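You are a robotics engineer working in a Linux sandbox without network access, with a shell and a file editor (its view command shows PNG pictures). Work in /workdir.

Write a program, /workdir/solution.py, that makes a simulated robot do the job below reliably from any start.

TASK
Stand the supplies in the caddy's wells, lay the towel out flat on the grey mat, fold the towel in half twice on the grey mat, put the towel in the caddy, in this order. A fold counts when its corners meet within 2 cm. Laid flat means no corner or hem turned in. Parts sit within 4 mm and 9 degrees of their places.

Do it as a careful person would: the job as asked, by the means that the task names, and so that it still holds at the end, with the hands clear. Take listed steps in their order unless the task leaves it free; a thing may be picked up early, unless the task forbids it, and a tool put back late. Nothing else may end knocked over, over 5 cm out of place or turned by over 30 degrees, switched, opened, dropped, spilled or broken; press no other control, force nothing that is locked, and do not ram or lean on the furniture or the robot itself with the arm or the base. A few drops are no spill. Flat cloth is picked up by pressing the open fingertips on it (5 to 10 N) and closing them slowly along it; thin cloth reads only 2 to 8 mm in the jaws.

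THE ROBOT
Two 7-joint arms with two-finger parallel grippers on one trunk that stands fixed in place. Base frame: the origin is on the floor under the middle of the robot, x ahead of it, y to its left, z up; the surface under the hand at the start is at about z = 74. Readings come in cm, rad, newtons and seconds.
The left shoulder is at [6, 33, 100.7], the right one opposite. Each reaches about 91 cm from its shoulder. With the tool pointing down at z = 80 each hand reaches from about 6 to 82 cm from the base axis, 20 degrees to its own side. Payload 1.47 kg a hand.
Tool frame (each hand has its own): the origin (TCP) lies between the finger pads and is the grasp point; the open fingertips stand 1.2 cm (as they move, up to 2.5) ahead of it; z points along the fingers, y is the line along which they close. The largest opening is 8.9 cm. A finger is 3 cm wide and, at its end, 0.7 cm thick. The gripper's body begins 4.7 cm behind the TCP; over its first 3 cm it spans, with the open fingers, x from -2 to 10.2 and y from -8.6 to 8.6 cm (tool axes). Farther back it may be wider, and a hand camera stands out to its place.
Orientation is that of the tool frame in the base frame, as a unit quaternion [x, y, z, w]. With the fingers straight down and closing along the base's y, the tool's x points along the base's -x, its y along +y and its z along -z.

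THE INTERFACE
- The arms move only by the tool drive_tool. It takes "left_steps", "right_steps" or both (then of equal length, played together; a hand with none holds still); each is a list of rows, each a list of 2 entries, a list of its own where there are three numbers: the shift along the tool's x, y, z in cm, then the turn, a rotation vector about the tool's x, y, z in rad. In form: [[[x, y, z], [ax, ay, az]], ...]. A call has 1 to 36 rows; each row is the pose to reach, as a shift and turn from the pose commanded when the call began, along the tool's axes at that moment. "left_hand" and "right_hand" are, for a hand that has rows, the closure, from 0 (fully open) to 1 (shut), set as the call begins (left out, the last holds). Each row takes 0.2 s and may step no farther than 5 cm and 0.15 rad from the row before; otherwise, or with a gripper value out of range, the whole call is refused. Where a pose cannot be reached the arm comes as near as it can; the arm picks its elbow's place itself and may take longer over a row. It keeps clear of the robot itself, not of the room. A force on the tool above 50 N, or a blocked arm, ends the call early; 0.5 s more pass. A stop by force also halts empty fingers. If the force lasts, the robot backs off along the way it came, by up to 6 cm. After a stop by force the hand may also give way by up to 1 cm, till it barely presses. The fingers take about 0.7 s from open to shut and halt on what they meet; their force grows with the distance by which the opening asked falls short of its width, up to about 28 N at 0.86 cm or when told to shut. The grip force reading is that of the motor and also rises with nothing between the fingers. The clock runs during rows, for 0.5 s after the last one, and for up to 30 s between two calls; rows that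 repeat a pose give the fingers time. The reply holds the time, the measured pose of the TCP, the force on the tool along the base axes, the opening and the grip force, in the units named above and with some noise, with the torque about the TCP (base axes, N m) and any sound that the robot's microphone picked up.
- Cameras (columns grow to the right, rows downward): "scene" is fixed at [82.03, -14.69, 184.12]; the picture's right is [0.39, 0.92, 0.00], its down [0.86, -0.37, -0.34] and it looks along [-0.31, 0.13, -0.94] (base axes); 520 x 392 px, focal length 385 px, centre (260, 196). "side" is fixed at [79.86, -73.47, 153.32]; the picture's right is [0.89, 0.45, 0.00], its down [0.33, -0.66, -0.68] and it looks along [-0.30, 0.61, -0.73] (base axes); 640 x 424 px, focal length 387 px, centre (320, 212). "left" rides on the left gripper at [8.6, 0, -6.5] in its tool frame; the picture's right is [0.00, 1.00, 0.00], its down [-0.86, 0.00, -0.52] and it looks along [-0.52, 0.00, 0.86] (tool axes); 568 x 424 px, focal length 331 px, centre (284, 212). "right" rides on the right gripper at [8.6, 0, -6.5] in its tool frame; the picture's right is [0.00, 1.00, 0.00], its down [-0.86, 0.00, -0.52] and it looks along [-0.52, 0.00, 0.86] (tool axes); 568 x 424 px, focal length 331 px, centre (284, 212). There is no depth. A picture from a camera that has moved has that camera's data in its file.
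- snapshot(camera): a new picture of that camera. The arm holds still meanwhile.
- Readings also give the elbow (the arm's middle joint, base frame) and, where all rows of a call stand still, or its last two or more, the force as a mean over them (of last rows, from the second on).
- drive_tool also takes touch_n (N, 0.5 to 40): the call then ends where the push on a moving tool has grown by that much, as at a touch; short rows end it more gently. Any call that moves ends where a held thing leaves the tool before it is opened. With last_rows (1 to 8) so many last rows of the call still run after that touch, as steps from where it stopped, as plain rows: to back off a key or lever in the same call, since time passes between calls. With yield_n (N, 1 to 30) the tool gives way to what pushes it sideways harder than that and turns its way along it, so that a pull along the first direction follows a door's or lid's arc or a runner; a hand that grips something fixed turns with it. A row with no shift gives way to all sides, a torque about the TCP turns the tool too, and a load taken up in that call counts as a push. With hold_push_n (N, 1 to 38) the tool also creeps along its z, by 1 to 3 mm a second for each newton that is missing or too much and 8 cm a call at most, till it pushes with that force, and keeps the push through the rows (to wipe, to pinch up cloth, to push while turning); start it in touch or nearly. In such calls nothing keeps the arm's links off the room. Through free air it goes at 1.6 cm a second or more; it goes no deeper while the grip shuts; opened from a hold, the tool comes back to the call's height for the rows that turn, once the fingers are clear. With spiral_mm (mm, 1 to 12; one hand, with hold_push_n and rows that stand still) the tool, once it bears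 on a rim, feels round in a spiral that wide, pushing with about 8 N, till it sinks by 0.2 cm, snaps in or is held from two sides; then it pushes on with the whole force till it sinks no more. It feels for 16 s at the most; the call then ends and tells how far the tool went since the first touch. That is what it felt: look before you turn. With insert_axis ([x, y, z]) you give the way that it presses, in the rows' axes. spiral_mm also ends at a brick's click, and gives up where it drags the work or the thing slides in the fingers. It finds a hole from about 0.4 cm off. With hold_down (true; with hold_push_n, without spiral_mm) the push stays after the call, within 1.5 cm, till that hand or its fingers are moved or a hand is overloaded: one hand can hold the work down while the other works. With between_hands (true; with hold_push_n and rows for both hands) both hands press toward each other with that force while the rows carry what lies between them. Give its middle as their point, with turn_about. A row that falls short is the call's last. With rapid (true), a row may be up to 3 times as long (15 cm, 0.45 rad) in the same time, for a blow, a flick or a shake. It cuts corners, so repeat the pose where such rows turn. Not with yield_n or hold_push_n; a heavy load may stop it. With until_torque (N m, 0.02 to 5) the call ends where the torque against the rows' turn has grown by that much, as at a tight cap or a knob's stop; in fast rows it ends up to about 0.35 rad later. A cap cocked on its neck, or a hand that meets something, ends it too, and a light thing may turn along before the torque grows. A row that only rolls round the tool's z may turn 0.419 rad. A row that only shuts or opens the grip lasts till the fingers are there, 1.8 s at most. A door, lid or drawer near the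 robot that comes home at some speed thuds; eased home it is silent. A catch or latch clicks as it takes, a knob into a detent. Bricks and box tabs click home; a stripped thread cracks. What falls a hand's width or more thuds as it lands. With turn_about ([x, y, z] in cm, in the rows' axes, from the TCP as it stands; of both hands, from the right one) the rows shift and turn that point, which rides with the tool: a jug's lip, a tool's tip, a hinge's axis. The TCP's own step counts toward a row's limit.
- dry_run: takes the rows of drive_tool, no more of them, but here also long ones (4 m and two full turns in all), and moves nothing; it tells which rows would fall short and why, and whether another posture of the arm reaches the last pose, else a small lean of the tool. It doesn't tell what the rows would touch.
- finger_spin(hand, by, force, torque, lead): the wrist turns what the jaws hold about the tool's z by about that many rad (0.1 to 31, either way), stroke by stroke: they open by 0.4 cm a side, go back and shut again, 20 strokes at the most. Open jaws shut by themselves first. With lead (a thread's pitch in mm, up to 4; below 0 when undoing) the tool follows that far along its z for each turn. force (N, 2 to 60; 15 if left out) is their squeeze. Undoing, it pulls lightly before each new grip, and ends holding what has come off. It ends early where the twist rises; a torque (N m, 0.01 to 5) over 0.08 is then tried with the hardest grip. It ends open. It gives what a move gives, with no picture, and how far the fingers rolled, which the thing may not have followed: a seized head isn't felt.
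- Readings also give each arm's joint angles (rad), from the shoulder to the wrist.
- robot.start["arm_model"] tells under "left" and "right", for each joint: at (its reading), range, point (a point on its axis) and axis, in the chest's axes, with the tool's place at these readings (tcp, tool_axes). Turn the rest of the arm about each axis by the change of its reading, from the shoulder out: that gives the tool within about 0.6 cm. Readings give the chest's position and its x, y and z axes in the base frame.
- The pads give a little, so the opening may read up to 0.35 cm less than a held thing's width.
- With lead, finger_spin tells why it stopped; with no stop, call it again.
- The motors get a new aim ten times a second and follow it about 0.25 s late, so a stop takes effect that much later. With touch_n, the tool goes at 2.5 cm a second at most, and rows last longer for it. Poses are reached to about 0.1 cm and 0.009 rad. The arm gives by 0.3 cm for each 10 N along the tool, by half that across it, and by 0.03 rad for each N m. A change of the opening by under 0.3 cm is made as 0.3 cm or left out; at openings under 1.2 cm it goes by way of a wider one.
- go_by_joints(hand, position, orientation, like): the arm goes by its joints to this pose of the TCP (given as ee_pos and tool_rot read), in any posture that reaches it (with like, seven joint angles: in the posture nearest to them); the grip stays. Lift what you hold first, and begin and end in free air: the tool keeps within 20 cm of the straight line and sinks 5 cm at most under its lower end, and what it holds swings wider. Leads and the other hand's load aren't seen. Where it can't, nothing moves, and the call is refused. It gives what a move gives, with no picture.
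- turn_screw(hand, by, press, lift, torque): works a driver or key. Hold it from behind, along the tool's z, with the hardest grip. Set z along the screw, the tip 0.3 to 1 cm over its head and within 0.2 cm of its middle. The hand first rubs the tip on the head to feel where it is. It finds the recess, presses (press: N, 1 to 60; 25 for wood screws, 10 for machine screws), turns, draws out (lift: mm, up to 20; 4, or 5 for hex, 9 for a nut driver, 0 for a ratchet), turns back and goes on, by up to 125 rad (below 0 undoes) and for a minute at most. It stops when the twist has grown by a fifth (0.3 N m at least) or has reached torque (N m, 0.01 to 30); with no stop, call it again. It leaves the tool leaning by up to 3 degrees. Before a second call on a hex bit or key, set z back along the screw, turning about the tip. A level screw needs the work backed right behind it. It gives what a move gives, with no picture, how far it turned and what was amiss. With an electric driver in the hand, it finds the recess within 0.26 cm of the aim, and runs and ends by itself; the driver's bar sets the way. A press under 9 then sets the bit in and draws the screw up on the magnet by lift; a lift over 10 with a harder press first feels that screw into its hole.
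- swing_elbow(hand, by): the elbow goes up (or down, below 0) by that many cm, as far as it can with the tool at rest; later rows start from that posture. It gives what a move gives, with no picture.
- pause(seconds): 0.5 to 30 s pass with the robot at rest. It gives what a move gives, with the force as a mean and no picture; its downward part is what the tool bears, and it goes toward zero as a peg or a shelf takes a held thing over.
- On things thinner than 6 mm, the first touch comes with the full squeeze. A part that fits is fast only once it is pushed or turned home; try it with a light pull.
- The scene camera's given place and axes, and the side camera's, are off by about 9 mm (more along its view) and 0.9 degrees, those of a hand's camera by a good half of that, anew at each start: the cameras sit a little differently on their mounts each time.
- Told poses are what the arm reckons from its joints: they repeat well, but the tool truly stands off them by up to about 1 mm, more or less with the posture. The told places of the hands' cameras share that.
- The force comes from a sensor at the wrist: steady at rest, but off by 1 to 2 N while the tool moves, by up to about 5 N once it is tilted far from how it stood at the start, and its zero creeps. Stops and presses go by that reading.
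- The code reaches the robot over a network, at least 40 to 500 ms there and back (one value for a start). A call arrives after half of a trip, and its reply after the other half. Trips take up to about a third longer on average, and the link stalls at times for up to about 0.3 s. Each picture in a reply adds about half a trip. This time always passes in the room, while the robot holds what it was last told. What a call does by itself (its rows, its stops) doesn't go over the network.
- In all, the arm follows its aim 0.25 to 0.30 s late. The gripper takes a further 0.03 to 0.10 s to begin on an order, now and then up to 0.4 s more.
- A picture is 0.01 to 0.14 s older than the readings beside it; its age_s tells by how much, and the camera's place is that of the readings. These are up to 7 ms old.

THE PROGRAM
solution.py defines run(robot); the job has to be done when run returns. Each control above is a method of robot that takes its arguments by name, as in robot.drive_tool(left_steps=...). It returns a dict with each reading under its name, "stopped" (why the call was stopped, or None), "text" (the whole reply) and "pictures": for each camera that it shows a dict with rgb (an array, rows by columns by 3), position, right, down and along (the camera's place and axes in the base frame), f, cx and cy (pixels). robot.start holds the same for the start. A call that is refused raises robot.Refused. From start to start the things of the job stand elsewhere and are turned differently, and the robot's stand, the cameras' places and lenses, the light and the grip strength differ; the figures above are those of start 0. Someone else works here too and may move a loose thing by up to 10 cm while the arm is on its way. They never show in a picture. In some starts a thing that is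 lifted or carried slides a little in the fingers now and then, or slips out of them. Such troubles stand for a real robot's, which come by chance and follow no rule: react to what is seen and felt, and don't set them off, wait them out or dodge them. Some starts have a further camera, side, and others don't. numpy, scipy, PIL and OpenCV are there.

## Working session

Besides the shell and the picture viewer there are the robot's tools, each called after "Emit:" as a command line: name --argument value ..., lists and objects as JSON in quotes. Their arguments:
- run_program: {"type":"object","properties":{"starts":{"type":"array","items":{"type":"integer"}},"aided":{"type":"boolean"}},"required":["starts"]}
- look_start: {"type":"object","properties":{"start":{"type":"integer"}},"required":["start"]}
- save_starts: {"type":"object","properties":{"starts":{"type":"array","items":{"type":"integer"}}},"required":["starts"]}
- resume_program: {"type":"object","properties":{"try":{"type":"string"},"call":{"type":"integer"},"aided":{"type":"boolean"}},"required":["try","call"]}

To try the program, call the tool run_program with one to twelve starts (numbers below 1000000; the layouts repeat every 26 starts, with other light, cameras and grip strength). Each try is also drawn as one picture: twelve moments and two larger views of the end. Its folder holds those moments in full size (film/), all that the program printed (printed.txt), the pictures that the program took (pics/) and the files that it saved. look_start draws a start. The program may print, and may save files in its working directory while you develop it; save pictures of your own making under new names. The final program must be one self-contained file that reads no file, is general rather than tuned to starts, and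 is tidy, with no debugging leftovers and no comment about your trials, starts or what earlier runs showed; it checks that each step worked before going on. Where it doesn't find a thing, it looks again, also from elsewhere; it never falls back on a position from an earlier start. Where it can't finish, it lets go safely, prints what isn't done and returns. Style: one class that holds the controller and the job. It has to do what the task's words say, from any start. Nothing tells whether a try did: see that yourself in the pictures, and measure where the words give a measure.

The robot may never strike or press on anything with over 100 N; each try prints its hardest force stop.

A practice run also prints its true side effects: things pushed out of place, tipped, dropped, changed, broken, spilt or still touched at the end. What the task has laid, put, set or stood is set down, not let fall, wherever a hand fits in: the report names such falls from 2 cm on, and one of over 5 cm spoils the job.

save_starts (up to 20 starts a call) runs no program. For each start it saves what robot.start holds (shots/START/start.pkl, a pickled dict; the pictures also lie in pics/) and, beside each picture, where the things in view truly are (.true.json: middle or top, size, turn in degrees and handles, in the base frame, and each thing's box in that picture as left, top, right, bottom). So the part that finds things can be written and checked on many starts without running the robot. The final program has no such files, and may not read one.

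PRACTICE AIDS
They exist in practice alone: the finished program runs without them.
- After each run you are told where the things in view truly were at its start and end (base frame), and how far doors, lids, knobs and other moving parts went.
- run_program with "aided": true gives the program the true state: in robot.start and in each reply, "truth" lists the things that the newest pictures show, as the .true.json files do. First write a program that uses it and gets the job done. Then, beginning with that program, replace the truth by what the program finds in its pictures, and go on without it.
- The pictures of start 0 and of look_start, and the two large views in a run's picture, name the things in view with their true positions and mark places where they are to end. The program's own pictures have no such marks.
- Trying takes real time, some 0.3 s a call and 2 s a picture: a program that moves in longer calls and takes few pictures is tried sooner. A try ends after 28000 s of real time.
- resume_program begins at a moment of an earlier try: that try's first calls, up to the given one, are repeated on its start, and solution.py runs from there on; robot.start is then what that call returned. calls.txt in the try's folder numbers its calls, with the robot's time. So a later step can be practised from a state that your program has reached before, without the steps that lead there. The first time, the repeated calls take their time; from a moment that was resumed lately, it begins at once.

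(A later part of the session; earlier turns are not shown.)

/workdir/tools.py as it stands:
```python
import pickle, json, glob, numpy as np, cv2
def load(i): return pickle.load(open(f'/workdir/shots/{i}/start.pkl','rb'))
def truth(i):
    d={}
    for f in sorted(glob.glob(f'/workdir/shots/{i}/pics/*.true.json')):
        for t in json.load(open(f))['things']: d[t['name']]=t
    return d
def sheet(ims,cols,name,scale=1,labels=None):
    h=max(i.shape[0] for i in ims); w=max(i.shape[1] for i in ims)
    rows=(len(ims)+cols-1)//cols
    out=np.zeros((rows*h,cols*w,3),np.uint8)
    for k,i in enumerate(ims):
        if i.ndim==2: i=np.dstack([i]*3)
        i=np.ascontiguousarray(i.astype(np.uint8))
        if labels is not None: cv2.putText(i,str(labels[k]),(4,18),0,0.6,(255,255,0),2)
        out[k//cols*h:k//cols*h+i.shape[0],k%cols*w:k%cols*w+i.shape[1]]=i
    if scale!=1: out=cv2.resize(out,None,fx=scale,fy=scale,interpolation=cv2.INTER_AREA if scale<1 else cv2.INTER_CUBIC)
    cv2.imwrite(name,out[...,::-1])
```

Emit:
run_program --starts '[0]' --aided true

```text
start 0: the program ran to its end; ended at 48 s after 42 calls; force stops 0; side effects: none; picture: runs/004_start0/film.png
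truly, at the start (base frame, cm): receiver battery middle [64.0, 25.1, 76.8], turned 75.0 degrees; shaft oiler middle [28.4, 35.4, 78.1], turned 17.0 degrees; spares case middle [64.1, 32.2, 76.3], turned 20.0 degrees; grease pot middle [38.4, 31.7, 76.3], turned -125.0 degrees; cell tester middle [39.4, 38.0, 77.2], turned 135.0 degrees; towel middle [72.2, 8.9, 76.3], its own corners [[72.8, 16.6, 74.3], [65.0, 8.6, 74.4], [67.0, -4.0, 74.5], [77.6, 17.6, 76.1]], 23% lying open; grey mat top [49.0, -24.2, 74.0], turned 90.0 degrees; caddy top [39.5, 10.4, 74.4], turned 90.0 degrees; pond caddy middle [39.5, 13.8, 75.5], turned -90.0 degrees; knurled nut middle [33.5, 51.0, 74.9], turned -90.0 degrees; scrap tray middle [50.5, 51.0, 75.5], turned -90.0 degrees; chipped propeller middle [33.5, 58.0, 75.3], turned -90.0 degrees
truly, at the end (base frame, cm): receiver battery middle [64.0, 25.1, 76.8], turned 75.0 degrees; shaft oiler middle [28.4, 35.4, 78.1], turned 17.0 degrees; spares case middle [64.1, 32.2, 76.3], turned 20.0 degrees; grease pot middle [38.4, 31.7, 76.3], turned -125.0 degrees; cell tester middle [39.4, 38.0, 77.2], turned 135.0 degrees; towel middle [63.6, -18.9, 77.4], its own corners [[61.7, -14.0, 74.3], [58.1, -16.2, 74.3], [65.2, -15.6, 80.5], [62.3, -27.4, 74.3]], 15% lying open; grey mat top [49.0, -24.2, 74.0], turned 90.0 degrees; caddy top [39.5, 10.4, 74.4], turned 90.0 degrees; knurled nut middle [33.5, 51.0, 74.9], turned -90.0 degrees; scrap tray middle [50.5, 51.0, 75.5], turned -90.0 degrees; chipped propeller middle [33.5, 58.0, 75.3], turned -90.0 degrees; knurled nut middle [33.5, 65.0, 74.9], turned -90.0 degrees; pond caddy middle [39.5, 13.8, 75.5], turned -90.0 degrees; teal t-shirt middle [47.6, -58.3, 76.6], its own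 corners (two of the hem, then the upper outer ends) [[42.4, -68.5, 74.2], [40.8, -51.2, 74.7], [46.5, -54.2, 74.1], [47.2, -62.8, 74.1]], the middle of its top edge [48.9, -51.3, 75.1], 22% lying open; spinner nut middle [33.5, 71.0, 75.2], turned -90.0 degrees
ight_ft_torque: [0.0, -0.1, 0.02]
right_opening: 0.33
right_grip_force: 28.0
right_joint angles: [0.595, 0.99, -0.215, 1.143, 0.209, 1.016, -2.779]
right_elbow: [29.2, -18.6, 112.51]
right joints allow a turn about the tool's z of: [6.109, -0.524]
chest position: [-0.01, -0.0, 100.71]
chest axes: [[1.0, 0.0, 0.0002], [0.0, 1.0, 0.0], [-0.0002, 0.0, 1.0]]
snap 12 right  real=1.2 {'top_z': 82.5, 'own_corners': [[72.8, 16.6, 74.3], [65.0, 8.6, 74.4], [66.2, -2.3, 75.1], [77.8, 17.5, 76.2]], 'lies_open': 0.22}
drive right n=3 t=36.2 real=4.9 pos [67.07 -4.12 84.53] err [ 0.07 -0.12 -0.47] F [0.2, 0.4, 0.0] open 0.33 27.9 None []
snap 13 right  real=1.6 {'top_z': 87.2, 'own_corners': [[72.8, 16.6, 74.3], [65.0, 8.7, 74.4], [66.2, -4.1, 82.8], [78.7, 15.7, 75.4]], 'lies_open': 0.22}
snap 14 side  real=1.4 {'top_z': 87.2, 'own_corners': [[72.8, 16.6, 74.3], [65.0, 8.7, 74.4], [66.2, -4.1, 82.8], [78.7, 15.7, 75.4]], 'lies_open': 0.22}
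drive right n=6 t=38.6 real=6.2 pos [ 59.92 -20.06 100.05] err [-0.08 -0.06  0.05] F [-0.1, 0.2, -0.4] open 0.33 27.6 None []
snap 15 side  real=1.2 {'top_z': 102.1, 'own_corners': [[71.3, 7.2, 74.3], [60.5, -1.6, 74.4], [59.0, -20.1, 98.3], [62.3, -23.2, 77.5]], 'lies_open': 0.31}
drive right n=7 t=40.7 real=5.0 pos [ 59.96 -20.02 119.77] err [-0.04 -0.02 -5.23] F [0.2, 0.2, -1.1] open 0.33 28.1 None []
snap 16 side  real=1.3 {'top_z': 121.4, 'own_corners': [[61.3, -13.4, 74.3], [61.0, -18.6, 83.3], [59.1, -20.1, 118.1], [61.7, -25.0, 97.5]], 'lies_open': 0.09}
snap 17 scene  real=1.3 {'top_z': 121.4, 'own_corners': [[61.5, -14.2, 74.3], [59.2, -18.9, 83.5], [59.1, -20.1, 118.1], [61.1, -26.6, 98.0]], 'lies_open': 0.1}
drive right n=28 t=42.0 real=2.3 pos [ 60.01 -19.64 119.64] err [30.01 22.36 41.64] F [0.1, 0.2, -0.7] open 0.33 28.0 None []
snap 18 side  real=1.2 {'top_z': 121.3, 'own_corners': [[61.5, -14.3, 74.3], [60.6, -17.3, 83.3], [59.1, -19.7, 118.0], [61.4, -25.3, 97.6]], 'lies_open': 0.1}
hold right g=0.3 t=44.1 real=5.4 pos [ 60.02 -19.65 119.64] F [-0.1, 0.1, -0.2] open 6.25 0.1 None
drive right n=10 t=47.2 real=3.1 pos [ 29.93 -41.88 109.84] err [-0.07  0.12 -0.16] F [0.2, 0.1, 0.0] open 6.25 0.0 None []
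snap 19 side  real=1.4 {'top_z': 83.7, 'own_corners': [[61.7, -14.0, 74.3], [58.1, -16.2, 74.3], [65.2, -15.6, 80.5], [62.3, -27.4, 74.3]], 'lies_open': 0.15}
snap 20 scene  real=0.7 {'top_z': 83.7, 'own_corners': [[61.7, -14.0, 74.3], [58.1, -16.2, 74.3], [65.2, -15.6, 80.5], [62.3, -27.4, 74.3]], 'lies_open': 0.15}
```

```bash
cd /workdir; grep -E "^(drive|hold|snap|\[)" runs/004_start0/printed.txt | cut -c1-220 | head -40; grep -n -B3 -A3 -iE "touch|push" runs/004_start0/printed.txt | cut -c1-250| head -40; ls runs/004_start0/pics | grep png | tr '\n' ' '; python3 -c "
from tools import *
P=[pickle.load(open(f,'rb')) for f in sorted(glob.glob('runs/004_start0/snap*'))]
sheet([p['pic']['rgb'] for p in P[:9]],3,'v/a.png')
sheet([p['pic']['rgb'] for p in P[9:]],3,'v/b.png')"
```

```text
drive right n=6 t=1.9 real=2.7 pos [ 39.98 -30.02 105.99] err [-0.02 -0.02 -0.01] F [0.0, 0.2, 0.1] open 8.89 0.1 None []
drive left n=4 t=3.3 real=1.7 pos [42.02 20.51 94.99] err [ 0.02  0.01 -0.01] F [0.0, -0.1, 0.5] open 8.89 0.0 None []
snap 0 left  real=1.2 {'top_z': 82.3, 'own_corners': [[72.8, 16.6, 74.3], [65.0, 8.6, 74.4], [67.0, -4.0, 74.5], [77.6, 17.6, 76.1]], 'lies_open': 0.23}
[1.595, -0.667, -1.084, 2.335, -0.618, 1.232, -2.29]
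drive left n=3 t=4.8 real=1.4 pos [33.98 20.43 88.  ] err [-0.02 -0.07  0.  ] F [-0.6, -0.2, 0.3] open 8.89 0.0 None []
snap 1 left  real=1.0 {'top_z': 82.3, 'own_corners': [[72.8, 16.6, 74.3], [65.0, 8.6, 74.4], [67.0, -4.0, 74.5], [77.6, 17.6, 76.1]], 'lies_open': 0.23}
[1.442, -0.785, -0.995, 2.684, -0.735, 1.087, -2.129]
drive left n=3 t=6.4 real=1.6 pos [44.07 20.55 87.97] err [ 0.07  0.05 -0.03] F [-0.2, 0.3, 0.5] open 8.89 0.1 None []
snap 2 left  real=1.4 {'top_z': 82.3, 'own_corners': [[72.8, 16.6, 74.3], [65.0, 8.6, 74.4], [67.0, -4.0, 74.5], [77.6, 17.6, 76.1]], 'lies_open': 0.23}
[1.754, -0.565, -1.365, 2.386, -0.67, 1.002, -2.313]
drive left n=13 t=9.9 real=3.8 pos [39.68 20.39 94.49] err [ 0.18 -0.11 -0.51] F [-0.5, -0.2, -0.4] open 8.89 0.1 None []
snap 3 left  real=1.1 {'top_z': 82.3, 'own_corners': [[72.8, 16.6, 74.3], [65.0, 8.6, 74.4], [67.0, -4.0, 74.5], [77.6, 17.6, 76.1]], 'lies_open': 0.23}
[2.475, -2.019, -0.744, 2.288, -1.396, 2.475, -3.06]
drive left n=13 t=11.0 real=1.2 pos [39.59 20.37 94.59] err [ 0.09 -0.13 -0.41] F [-0.2, 0.3, -0.1] open 8.89 0.0 None []
snap 4 left  real=1.0 {'top_z': 82.3, 'own_corners': [[72.8, 16.6, 74.3], [65.0, 8.6, 74.4], [67.0, -4.0, 74.5], [77.6, 17.6, 76.1]], 'lies_open': 0.23}
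[2.475, -2.018, -0.744, 2.288, -1.391, 2.473, -3.065]
drive left n=2 t=12.0 real=1.2 pos [39.49 20.31 94.69] err [-0.01 -0.19 -0.31] F [-0.4, 0.2, -0.1] open 8.89 0.0 None []
snap 5 left  real=1.3 {'top_z': 82.3, 'own_corners': [[72.8, 16.6, 74.3], [65.0, 8.6, 74.4], [67.0, -4.0, 74.5], [77.6, 17.6, 76.1]], 'lies_open': 0.23}
[2.477, -2.014, -0.742, 2.288, -1.386, 2.471, -3.06]
drive left n=12 t=15.3 real=3.5 pos [45.04 29.9  95.01] err [ 0.04 -0.1   0.01] F [-0.2, -0.2, 0.4] open 8.89 0.0 None []
snap 6 left  real=1.1 {'top_z': 82.3, 'own_corners': [[72.8, 16.6, 74.3], [65.0, 8.6, 74.4], [67.0, -4.0, 74.5], [77.6, 17.6, 76.1]], 'lies_open': 0.23}
[2.009, -1.71, -0.965, 2.194, -1.304, 2.147, -2.047]
drive left n=6 t=17.6 real=2.2 pos [68.   28.1  90.04] err [0.   0.1  0.04] F [-0.3, -0.4, -0.2] open 8.89 0.1 None []
snap 7 left  real=1.5 {'top_z': 82.3, 'own_corners': [[72.8, 16.6, 74.3], [65.0, 8.6, 74.4], [67.0, -4.0, 74.5], [77.6, 17.6, 76.1]], 'lies_open': 0.23}
[2.491, -1.564, -1.189, 1.34, -1.655, 1.948, -2.466]
drive left n=6 t=19.7 real=2.0 pos [72.26 14.42 95.88] err [-1.74  5.42 -2.12] F [-0.5, 0.4, 0.1] open 8.89 0.0 None []
snap 8 left  real=1.0 {'top_z': 82.3, 'own_corners': [[72.8, 16.6, 74.3], [65.0, 8.6, 74.4], [67.0, -4.0, 74.5], [77.6, 17.6, 76.1]], 'lies_open': 0.23}
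[3.072, -1.234, -1.606, 0.613, -1.344, 1.817, -2.571]
drive left n=11 t=22.8 real=3.8 pos [ 40.    40.04 105.83] err [ 0.    0.04 -0.17] F [-0.3, 0.1, 0.1] open 8.89 0.1 None []
drive right n=11 t=25.7 real=3.3 pos [67.   -2.46 95.02] err [0.   0.04 0.02] F [0.3, 0.3, 0.7] open 8.89 0.0 None []
snap 9 right  real=1.0 {'top_z': 82.3, 'own_corners': [[72.8, 16.6, 74.3], [65.0, 8.6, 74.4], [67.0, -4.0, 74.5], [77.6, 17.6, 76.1]], 'lies_open': 0.23}
drive right n=4 t=27.5 real=1.8 pos [66.96 -2.52 81.97] err [-0.04 -0.02 -0.03] F [0.2, 0.4, -0.2] open 5.28 0.0 None []
snap 10 right  real=0.9 {'top_z': 82.3, 'own_corners': [[72.8, 16.6, 74.3], [65.0, 8.6, 74.4], [67.0, -4.0, 74.5], [77.6, 17.6, 76.1]], 'lies_open': 0.23}
drive right n=8 t=31.1 real=6.2 pos [67.12 -2.51 76.52] err [ 0.12 -0.01  2.52] F [0.6, -0.1, 1.7] open 5.28 0.3 stopped in row 7 (right hand): the force on the tool changed by as much as was asked; the commanded pose no
snap 11 right  real=1.6 {'top_z': 82.3, 'own_corners': [[72.8, 16.6, 74.3], [65.0, 8.6, 74.4], [66.4, -3.1, 75.1], [77.6, 17.5, 76.1]], 'lies_open': 0.23}
hold right g=1 t=34.6 real=10.8 pos [67.08 -2.29 76.75] F [-0.9, 0.4, 7.0] open 0.33 28.0 None
snap 12 right  real=1.2 {'top_z': 82.5, 'own_corners': [[72.8, 16.6, 74.3], [65.0, 8.6, 74.4], [66.2, -2.3, 75.1], [77.8, 17.5, 76.2]], 'lies_open': 0.22}
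drive right n=3 t=36.2 real=4.9 pos [67.07 -4.12 84.53] err [ 0.07 -0.12 -0.47] F [0.2, 0.4, 0.0] open 0.33 27.9 None []
snap 13 right  real=1.6 {'top_z': 87.2, 'own_corners': [[72.8, 16.6, 74.3], [65.0, 8.7, 74.4], [66.2, -4.1, 82.8], [78.7, 15.7, 75.4]], 'lies_open': 0.22}
snap 14 side  real=1.4 {'top_z': 87.2, 'own_corners': [[72.8, 16.6, 74.3], [65.0, 8.7, 74.4], [66.2, -4.1, 82.8], [78.7, 15.7, 75.4]], 'lies_open': 0.22}
000_left.png 000_right.png 000_scene.png 000_side.png 003_left.png 005_left.png 008_left.png 010_left.png 012_left.png 015_left.png 017_left.png 020_left.png 022_left.png 026_right.png 028_right.png 031_right.png 033_right.png 036_right.png 037_side.png 039_side.png 041_side.png 042_scene.png 044_side.png 048_side.png 049_scene.png 
```

View /workdir/v/a.png

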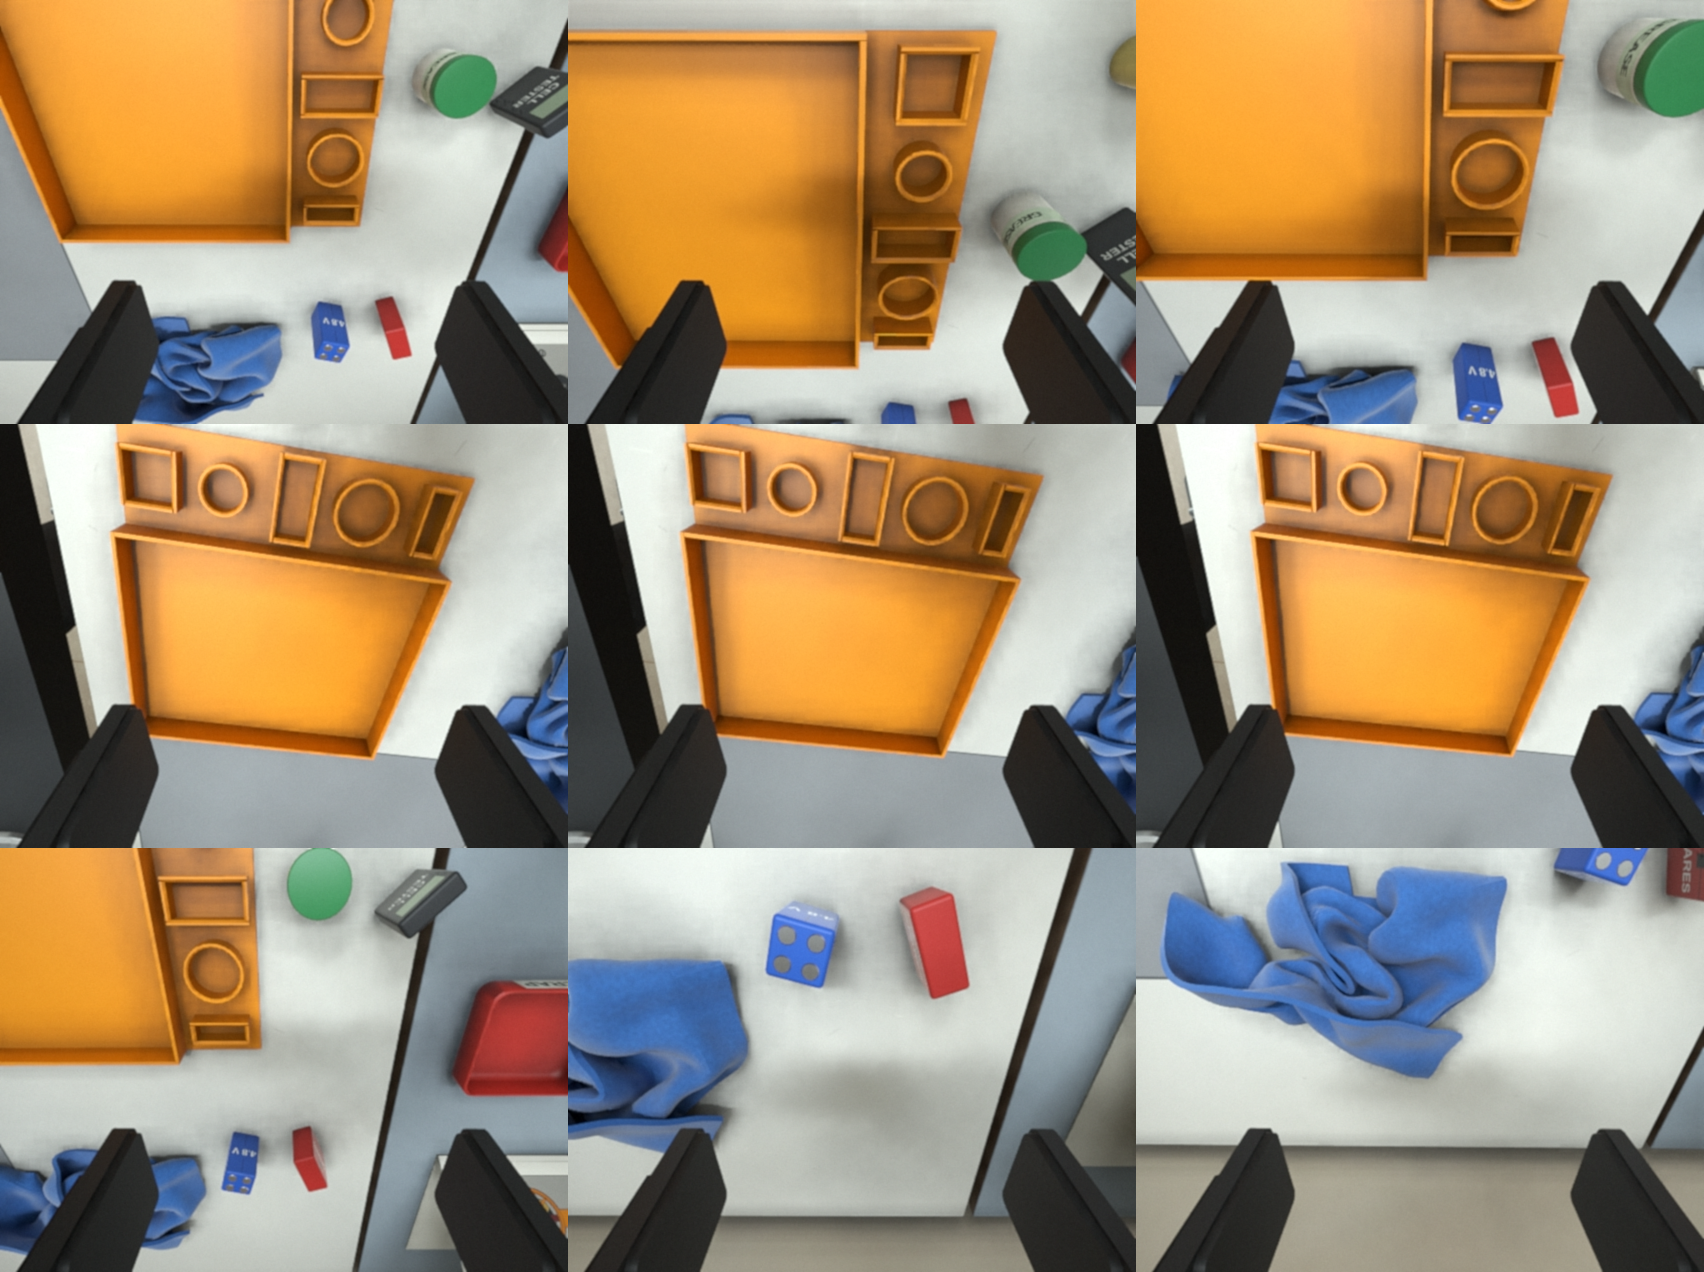

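View /workdir/v/b.png

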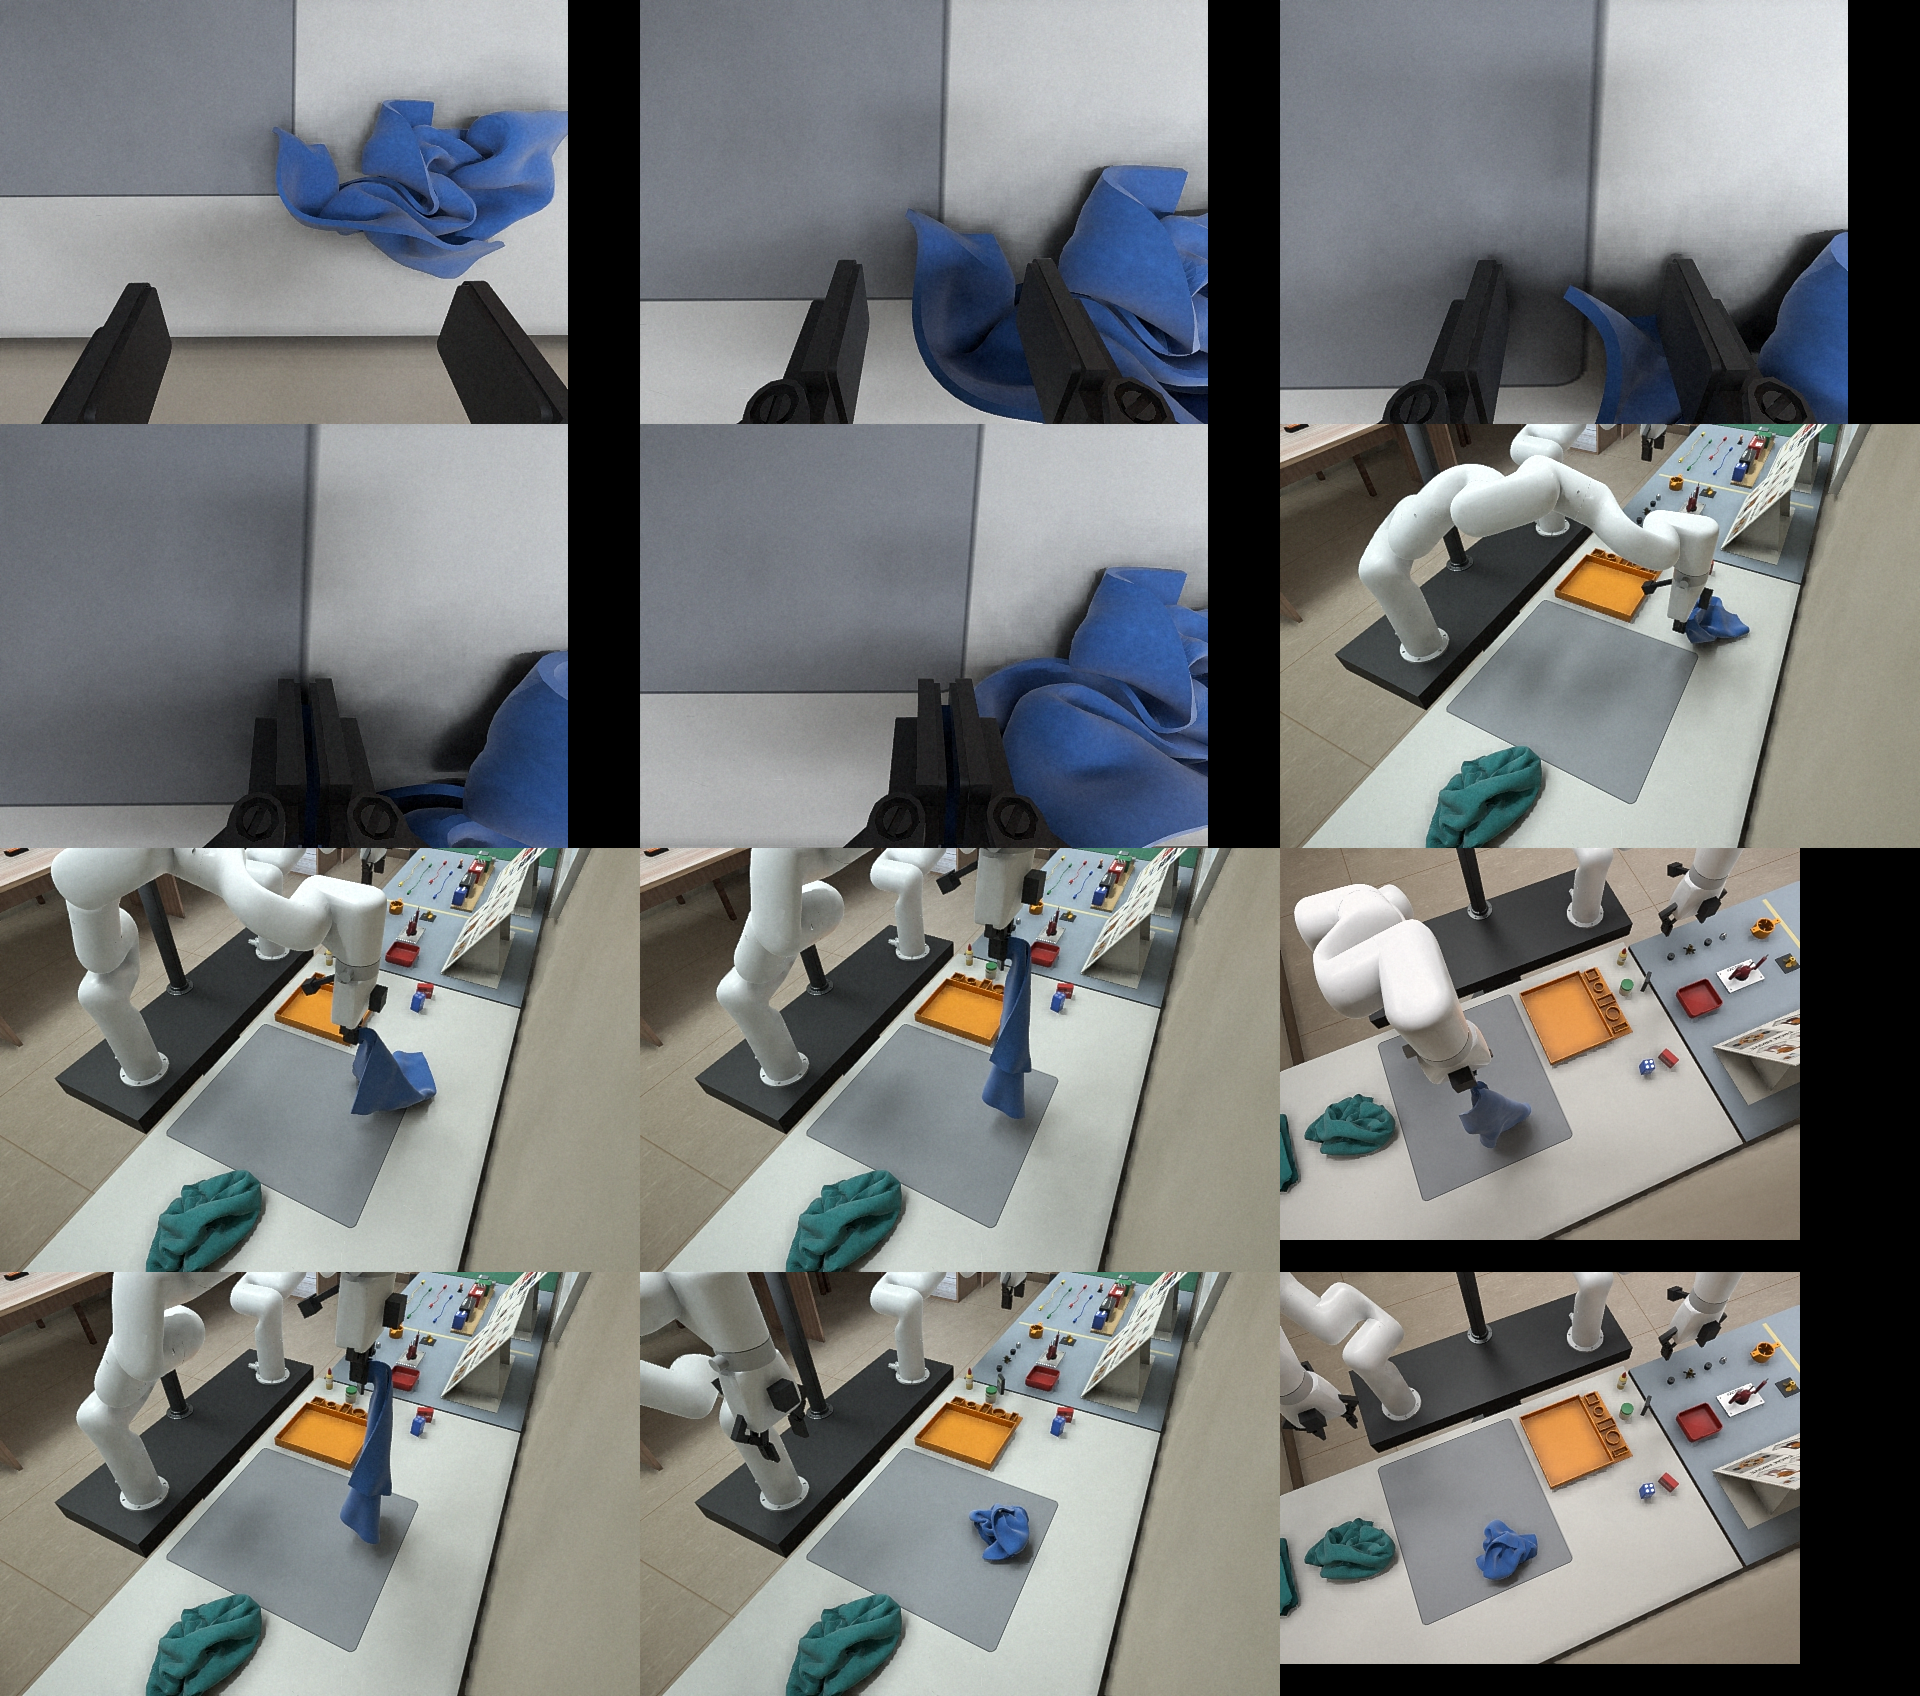

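```bash
cd /workdir; grep -n "stopped in" runs/004_start0/printed.txt | cut -c1-400 | tail -1;  sed -n '/^hold right g=1/,+4p' runs/004_start0/printed.txt | cut -c1-400; head -c 1500 runs/004_start0/calls.txt; python3 -c "
from tools import *
np.set_printoptions(precision=2,suppress=True,linewidth=200)
for i in range(0,26,2):
    s=load(i); print(i,s['left_ee_pos'],s['left_joint angles'],s['right_ee_pos'],s['right_joint angles'])
m=load(0)['arm_model']['right']; P=np.array(m['point']); print(np.linalg.norm(P[3]-P[1]),np.linalg.norm(P[4]-P[3]),np.array(m['tcp'])-P[5])
"
```

```text
77:stopped in row 7 (right hand): the force on the tool changed by as much as was asked; the commanded pose now lies on the row's line, as far along as the tool got
hold right g=1 t=34.6 real=10.8 pos [67.08 -2.29 76.75] F [-0.9, 0.4, 7.0] open 0.33 28.0 None
t: 34.6
left_ee_pos: [40.03, 40.09, 105.87]
left_tool_rot: [0.002, 1.0, 0.0, 0.003]
left_ft_force: [-0.1, 0.2, -0.2]
1 1.9 s drive_tool
2 3.3 s drive_tool
3 3.5 s snapshot
4 4.8 s drive_tool
5 4.9 s snapshot
6 6.4 s drive_tool
7 6.5 s snapshot
8 9.9 s drive_tool
9 10.0 s snapshot
10 11.0 s drive_tool
11 11.1 s snapshot
12 12.0 s drive_tool
13 12.2 s snapshot
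14 15.3 s drive_tool
15 15.6 s snapshot
16 17.6 s drive_tool
17 17.7 s snapshot
18 19.7 s drive_tool
19 19.9 s snapshot
20 22.8 s drive_tool
21 25.7 s drive_tool
22 25.8 s snapshot
23 27.5 s drive_tool
24 27.6 s snapshot
25 31.1 s drive_tool
26 31.2 s snapshot
27 34.6 s drive_tool
28 34.7 s snapshot
29 36.2 s drive_tool
30 36.3 s snapshot
31 36.5 s snapshot
32 38.6 s drive_tool
33 38.7 s snapshot
34 40.7 s drive_tool
35 40.9 s snapshot
36 41.1 s snapshot
37 42.0 s drive_tool
38 42.1 s snapshot
39 44.1 s drive_tool
40 47.2 s drive_tool
41 47.4 s snapshot
42 47.5 s snapshot
0 [37.96, 26.45, 106.82] [1.398, -0.862, -0.766, 2.192, -0.557, 1.639, -2.344] [38.35, -7.8, 106.31] [0.759, -0.234, -0.087, 2.011, -0.021, 1.365, -2.461]
2 [39.69, 40.71, 108.63] [-0.723, -0.49, 0.377, 2.124, 0.175, 1.478, 2.738] [46.25, -0.66, 105.99] [0.51, 0.129, 0.182, 1.621, -0.024, 1.393, -2.449]
4 [38.19, 56.8, 105.87] [-0.611, -0.267, -0.023, 2.054, -0.007, 1.354, 2.512] [40.44, -22.5, 109.41] [1.365, -0.62, -0.756, 2.044, -0.408, 1.578, -2.431]
6 [6.8, 73.04, 104.18] [-1.515, -0.265, -0.031, 2.101, -0.009, 1.307, 1.6] [46.25, 1.31, 101.3] [0.531, 0.178, 0.192, 1.693, -0.035, 1.274, -2.41]
8 [50.96, 35.03, 103.63] [1.576, -0.663, -1.253, 1.909, -0.625, 1.489, -2.683] [46.22, -2.99, 110.86] [0.422, 0.098, 0.237, 1.522, -0.026, 1.525, -2.484]
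10 [36.29, 28.66, 110.78] [1.414, -0.932, -0.702, 2.105, -0.559, 1.798, -2.335] [45.75, -6.53, 103.14] [-0.075, -0.003, 0.661, 1.857, 0.0, 1.29, -2.557]
12 [42.87, 17.27, 100.9] [0.682, -0.262, -0.251, 2.183, -0.068, 1.215, -2.679] [39.94, -23.37, 109.1] [1.349, -0.654, -0.745, 2.07, -0.426, 1.585, -2.429]
14 [37.07, 27.68, 110.13] [1.417, -0.894, -0.723, 2.11, -0.552, 1.754, -2.34] [44.76, -11.86, 102.79] [0.648, -0.126, -0.138, 2.002, -0.017, 1.265, -2.627]
16 [38.26, 32.69, 106.27] [0.764, -0.651, -0.543, 2.244, -0.321, 1.484, -2.794] [46.07, -4.57, 103.7] [0.51, 0.04, 0.11, 1.792, -0.005, 1.309, -2.522]
18 [33.63, 20.12, 111.49] [0.864, -0.6, -0.286, 2.129, -0.159, 1.593, -2.519] [38.98, -3.69, 104.99] [0.656, -0.131, 0.066, 1.944, 0.009, 1.326, -2.423]
20 [46.18, 3.39, 110.54] [0.459, 0.082, 0.188, 1.548, -0.016, 1.511, -2.494] [41.43, -33.69, 103.84] [-1.052, -0.66, 0.778, 2.222, 0.45, 1.438, 2.686]
22 [46.78, 32.39, 102.97] [-1.004, -0.398, 0.867, 2.1, 0.311, 1.319, 2.885] [45.09, -10.68, 103.69] [0.525, -0.099, -0.007, 1.95, 0.0, 1.29, -2.621]
24 [18.64, 70.98, 107.42] [-1.25, -0.265, 0.0, 2.009, 0.0, 1.398, 1.892] [46.18, 2.69, 107.65] [0.606, 0.213, 0.143, 1.466, -0.031, 1.464, -2.395]
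29.763704406541873 35.11907886035737 [  5.91   4.77 -24.68]
```

```bash
cd /workdir; cat > dev/base1.py <<'E'
import numpy as np, cv2, time, pickle
from scipy.spatial.transform import Rotation as Rot
np.set_printoptions(precision=2,suppress=True,linewidth=200)
DOWN=np.diag([-1.,1.,-1.])
SH={'left':np.array([6,33,100.7]),'right':np.array([6,-33,100.7])}
def U(a): return np.array([np.cos(a),np.sin(a)])
def ang(v): return np.arctan2(v[1],v[0])
def wrap(a,per=2*np.pi): return (a+per/2)%per-per/2
def att(yaw,lean=(0,0)):
    return Rot.from_rotvec([lean[1],-lean[0],0]).as_matrix()@Rot.from_euler('z',yaw).as_matrix()@DOWN
def P(xy,z): return np.array([xy[0],xy[1],z],float)
def tip(o): return 1.2+np.sqrt(5.5**2-(3.55-(8.9-o)/2)**2)-4.2
class B:
    def __init__(s,robot):
        s.r=robot; s.last=robot.start; s.n=0; s.truth={}; s.take(robot.start); s.t0=time.time()
    def take(s,rep):
        s.last={**s.last,**rep}
        for t in rep.get('truth',[]) or []: s.truth[t['name']]=t
        return rep
    def pos(s,h): return np.array(s.last[h+'_ee_pos'],float)
    def rot(s,h): return Rot.from_quat(s.last[h+'_tool_rot']).as_matrix()
    def psi(s,h,p): return ang(np.array(p[:2])-SH[h][:2])
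    def state(s,h):
        R=s.rot(h); z=R[:,2]; a=np.arccos(np.clip(-z[2],-1,1)); lean=z[:2]/max(np.hypot(*z[:2]),1e-9)*a
        Y=Rot.from_rotvec([lean[1],-lean[0],0]).as_matrix().T@R@DOWN
        y=np.arctan2(Y[1,0],Y[0,0]); q=s.last[h+'_joint angles'][6]
        near=s.psi(h,s.pos(h))+np.pi+(q if h=='left' else -q)
        return np.r_[s.pos(h),near+wrap(y-near),lean]
    def span(s,h,p,lean):
        z=att(0,lean)[:,2]; d=np.array(p)-24.7*z-SH[h]; a=d@z
        return np.hypot(a,np.linalg.norm(d-a*z)-7.6)
    def lean(s,h,p):
        u=U(s.psi(h,p))
        for a in np.arange(0,1.2,.02):
            if s.span(h,p,u*a)<63: break
        return u*a
    def yaw(s,h,p,y,per=np.pi):
        c=s.psi(h,p)+np.pi
        return c+wrap(y-c,per)
    def W(s,h,p,yaw=None,lean=None):
        return np.r_[p,s.state(h)[3] if yaw is None else yaw,s.lean(h,p) if lean is None else lean]
    def play(s,h,way,step=4.,turn=.13,grip=None,**kw):
        a=s.state(h); poses=[]
        for b in way:
            d=b-a; n=max(1,int(np.ceil(max(np.linalg.norm(d[:3])/step,np.linalg.norm(d[3:])/turn))))
            poses+=[a+d*k/n for k in range(1,n+1)]; a=b
        while poses:
            part,poses=poses[:36],poses[36:]
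            p0,R0=s.pos(h),s.rot(h)
            rows=[[(R0.T@(q[:3]-p0)).tolist(),Rot.from_matrix(R0.T@att(q[3],q[4:])).as_rotvec().tolist()] for q in part]
            k={h+'_steps':rows}
            if grip is not None: k[h+'_hand']=grip
            t=time.time()
            rep=s.take(s.r.drive_tool(**k,**kw))
            e=s.state(h)-part[-1]
            print(f'drive {h} n={len(rows)} t={rep["t"]:.1f} real={time.time()-t:.1f}',s.state(h),'err',e[:4],'F',rep[h+'_ft_force'],'open',rep[h+'_opening'],'STOP' if rep['stopped'] else '', np.array(rep[h+'_joint angles']))
            if rep['stopped']: break
            if np.abs(e[:3]).max()>1 and not kw: print('SHORT',rep['text'][:300]); break
        return rep
    def go(s,h,p,yaw=None,lean=None,**kw): return s.play(h,[s.W(h,p,yaw,lean)],**kw)
    def hold(s,h,n,grip=None,**kw):
        a={h+'_steps':[[[0,0,0],[0,0,0]]]*n}
        if grip is not None: a[h+'_hand']=grip
        t=time.time(); rep=s.take(s.r.drive_tool(**a,**kw))
        print(f'hold {h} g={grip} t={rep["t"]:.1f} real={time.time()-t:.1f} pos',s.pos(h),'F',rep[h+'_ft_force'],'open',rep[h+'_opening'],rep[h+'_grip_force'],rep['stopped'])
        return rep
    def snap(s,c,tag=''):
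        rep=s.take(s.r.snapshot(camera=c)); p=rep['pictures'][c]
        pickle.dump(dict(pic=p,truth=s.truth,tag=tag,read={k:v for k,v in s.last.items() if k not in('pictures','truth')}),open(f'snap{s.n:03d}_{c}.pkl','wb'))
        print('snap',s.n,c,tag,f'wall={time.time()-s.t0:.0f}',{k:v for k,v in s.truth.get('towel',{}).items() if k in('own_corners','lies_open','top_z')}); s.n+=1
        return p
    def corners(s): return np.array(s.truth['towel']['own_corners'])
    def look(s,h,c,tag='',H=42):
        psi=s.psi(h,c); yaw=psi+np.pi; lean=U(psi)*0.45
        R=att(yaw,lean); cam=np.array([8.6,0,-6.5]); al=R@np.array([-.52,0,.86]); dn=R@np.array([-.86,0,-.52])
        ray=al-.15*dn
        p=P(c,74)-ray/abs(ray[2])*H-R@cam
        s.play(h,[s.W(h,P(s.pos(h),max(s.pos(h)[2],86))),np.r_[p,yaw,lean]],grip=0,step=4.8,turn=.14)
        return s.snap(h,tag)
    def pinch(s,h,xy,yaw,o=4.,push=7,z=74.):
        g=1-o/8.9
        le=s.lean(h,P(xy,78)); ax=att(yaw,le)[:,2]
        at=lambda dz: P(xy,z+dz)-ax*tip(o)
        s.play(h,[np.r_[at(12),yaw,le],np.r_[at(1.5),yaw,le]],grip=g,step=4.8,turn=.14)
        s.go(h,at(-1),yaw,le,touch_n=3,step=.5)
        s.hold(h,5,grip=1,hold_push_n=push)
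        return s.last[h+'_opening']
    def drop(s,h,o=3.):
        s.hold(h,2,grip=1-o/8.9)
        s.go(h,s.pos(h)+[0,0,8],step=3)
E
cat dev/base1.py > solution.py; cat >> solution.py <<'E'
def run(robot):
    b=B(robot); h='right'
    m=np.array(b.truth['grey mat']['top'][:2])
    c=b.corners(); mid=np.array(b.truth['towel']['centre'][:2])
    k=2; d=(mid-c[k,:2])/np.linalg.norm(mid-c[k,:2]); g=c[k,:2]+d*1.5
    T=m+[-15,-17]
    yaw=b.yaw(h,g,ang(d)+np.pi/2)
    b.pinch(h,g,yaw)
    turn=wrap(ang(g-T)-ang(d))
    b.play(h,[b.W(h,P(g,88),yaw),b.W(h,P((g+T)/2,92),yaw+turn),b.W(h,P(T,77.5),yaw+turn)],step=3)
    b.drop(h); b.look(h,m,'first')
    W,L=30,38
    for it in range(5):
        c=b.corners()[:,:2]; best=None
        for ch in (1,-1):
            Q=np.array([[L,W*ch],[L,0],[0,0],[0,W*ch]],float); Q-=Q.mean(0)
            X=c-c.mean(0); a=np.arctan2(np.sum(Q[:,0]*X[:,1]-Q[:,1]*X[:,0]),np.sum(Q*X))
            G=Q@np.array([[np.cos(a),np.sin(a)],[-np.sin(a),np.cos(a)]])+c.mean(0)
            if it==0: G+=c[2]-G[2]
            e=np.linalg.norm(G-c,axis=1)
            if best is None or e.sum()<best[0].sum(): best=e,G
        e,G=best; k=int(np.argmax(e)); print('errors',e,'move',k,'sides',np.linalg.norm(c-np.roll(c,-1,0),axis=1))
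        if e[k]<1: break
        inw=G.mean(0)-G[k]; inw/=np.linalg.norm(inw)
        d=np.array(b.truth['towel']['centre'][:2])-c[k]; d/=np.linalg.norm(d)
        g=c[k]+d*1.0; T=G[k]
        yaw=b.yaw(h,g,ang(d)+np.pi/2); turn=np.clip(wrap(ang(inw)-ang(d)),-1,1)
        b.pinch(h,g,yaw)
        up=76.5+min(8,e[k]*.5)
        b.play(h,[b.W(h,P(g,up),yaw),b.W(h,P((g+T)/2,up),yaw+turn/2),b.W(h,P(T,77.3),yaw+turn)],step=2)
        b.drop(h); b.look(h,m,f'pull{k}')
E
```

```text
(no output)
```

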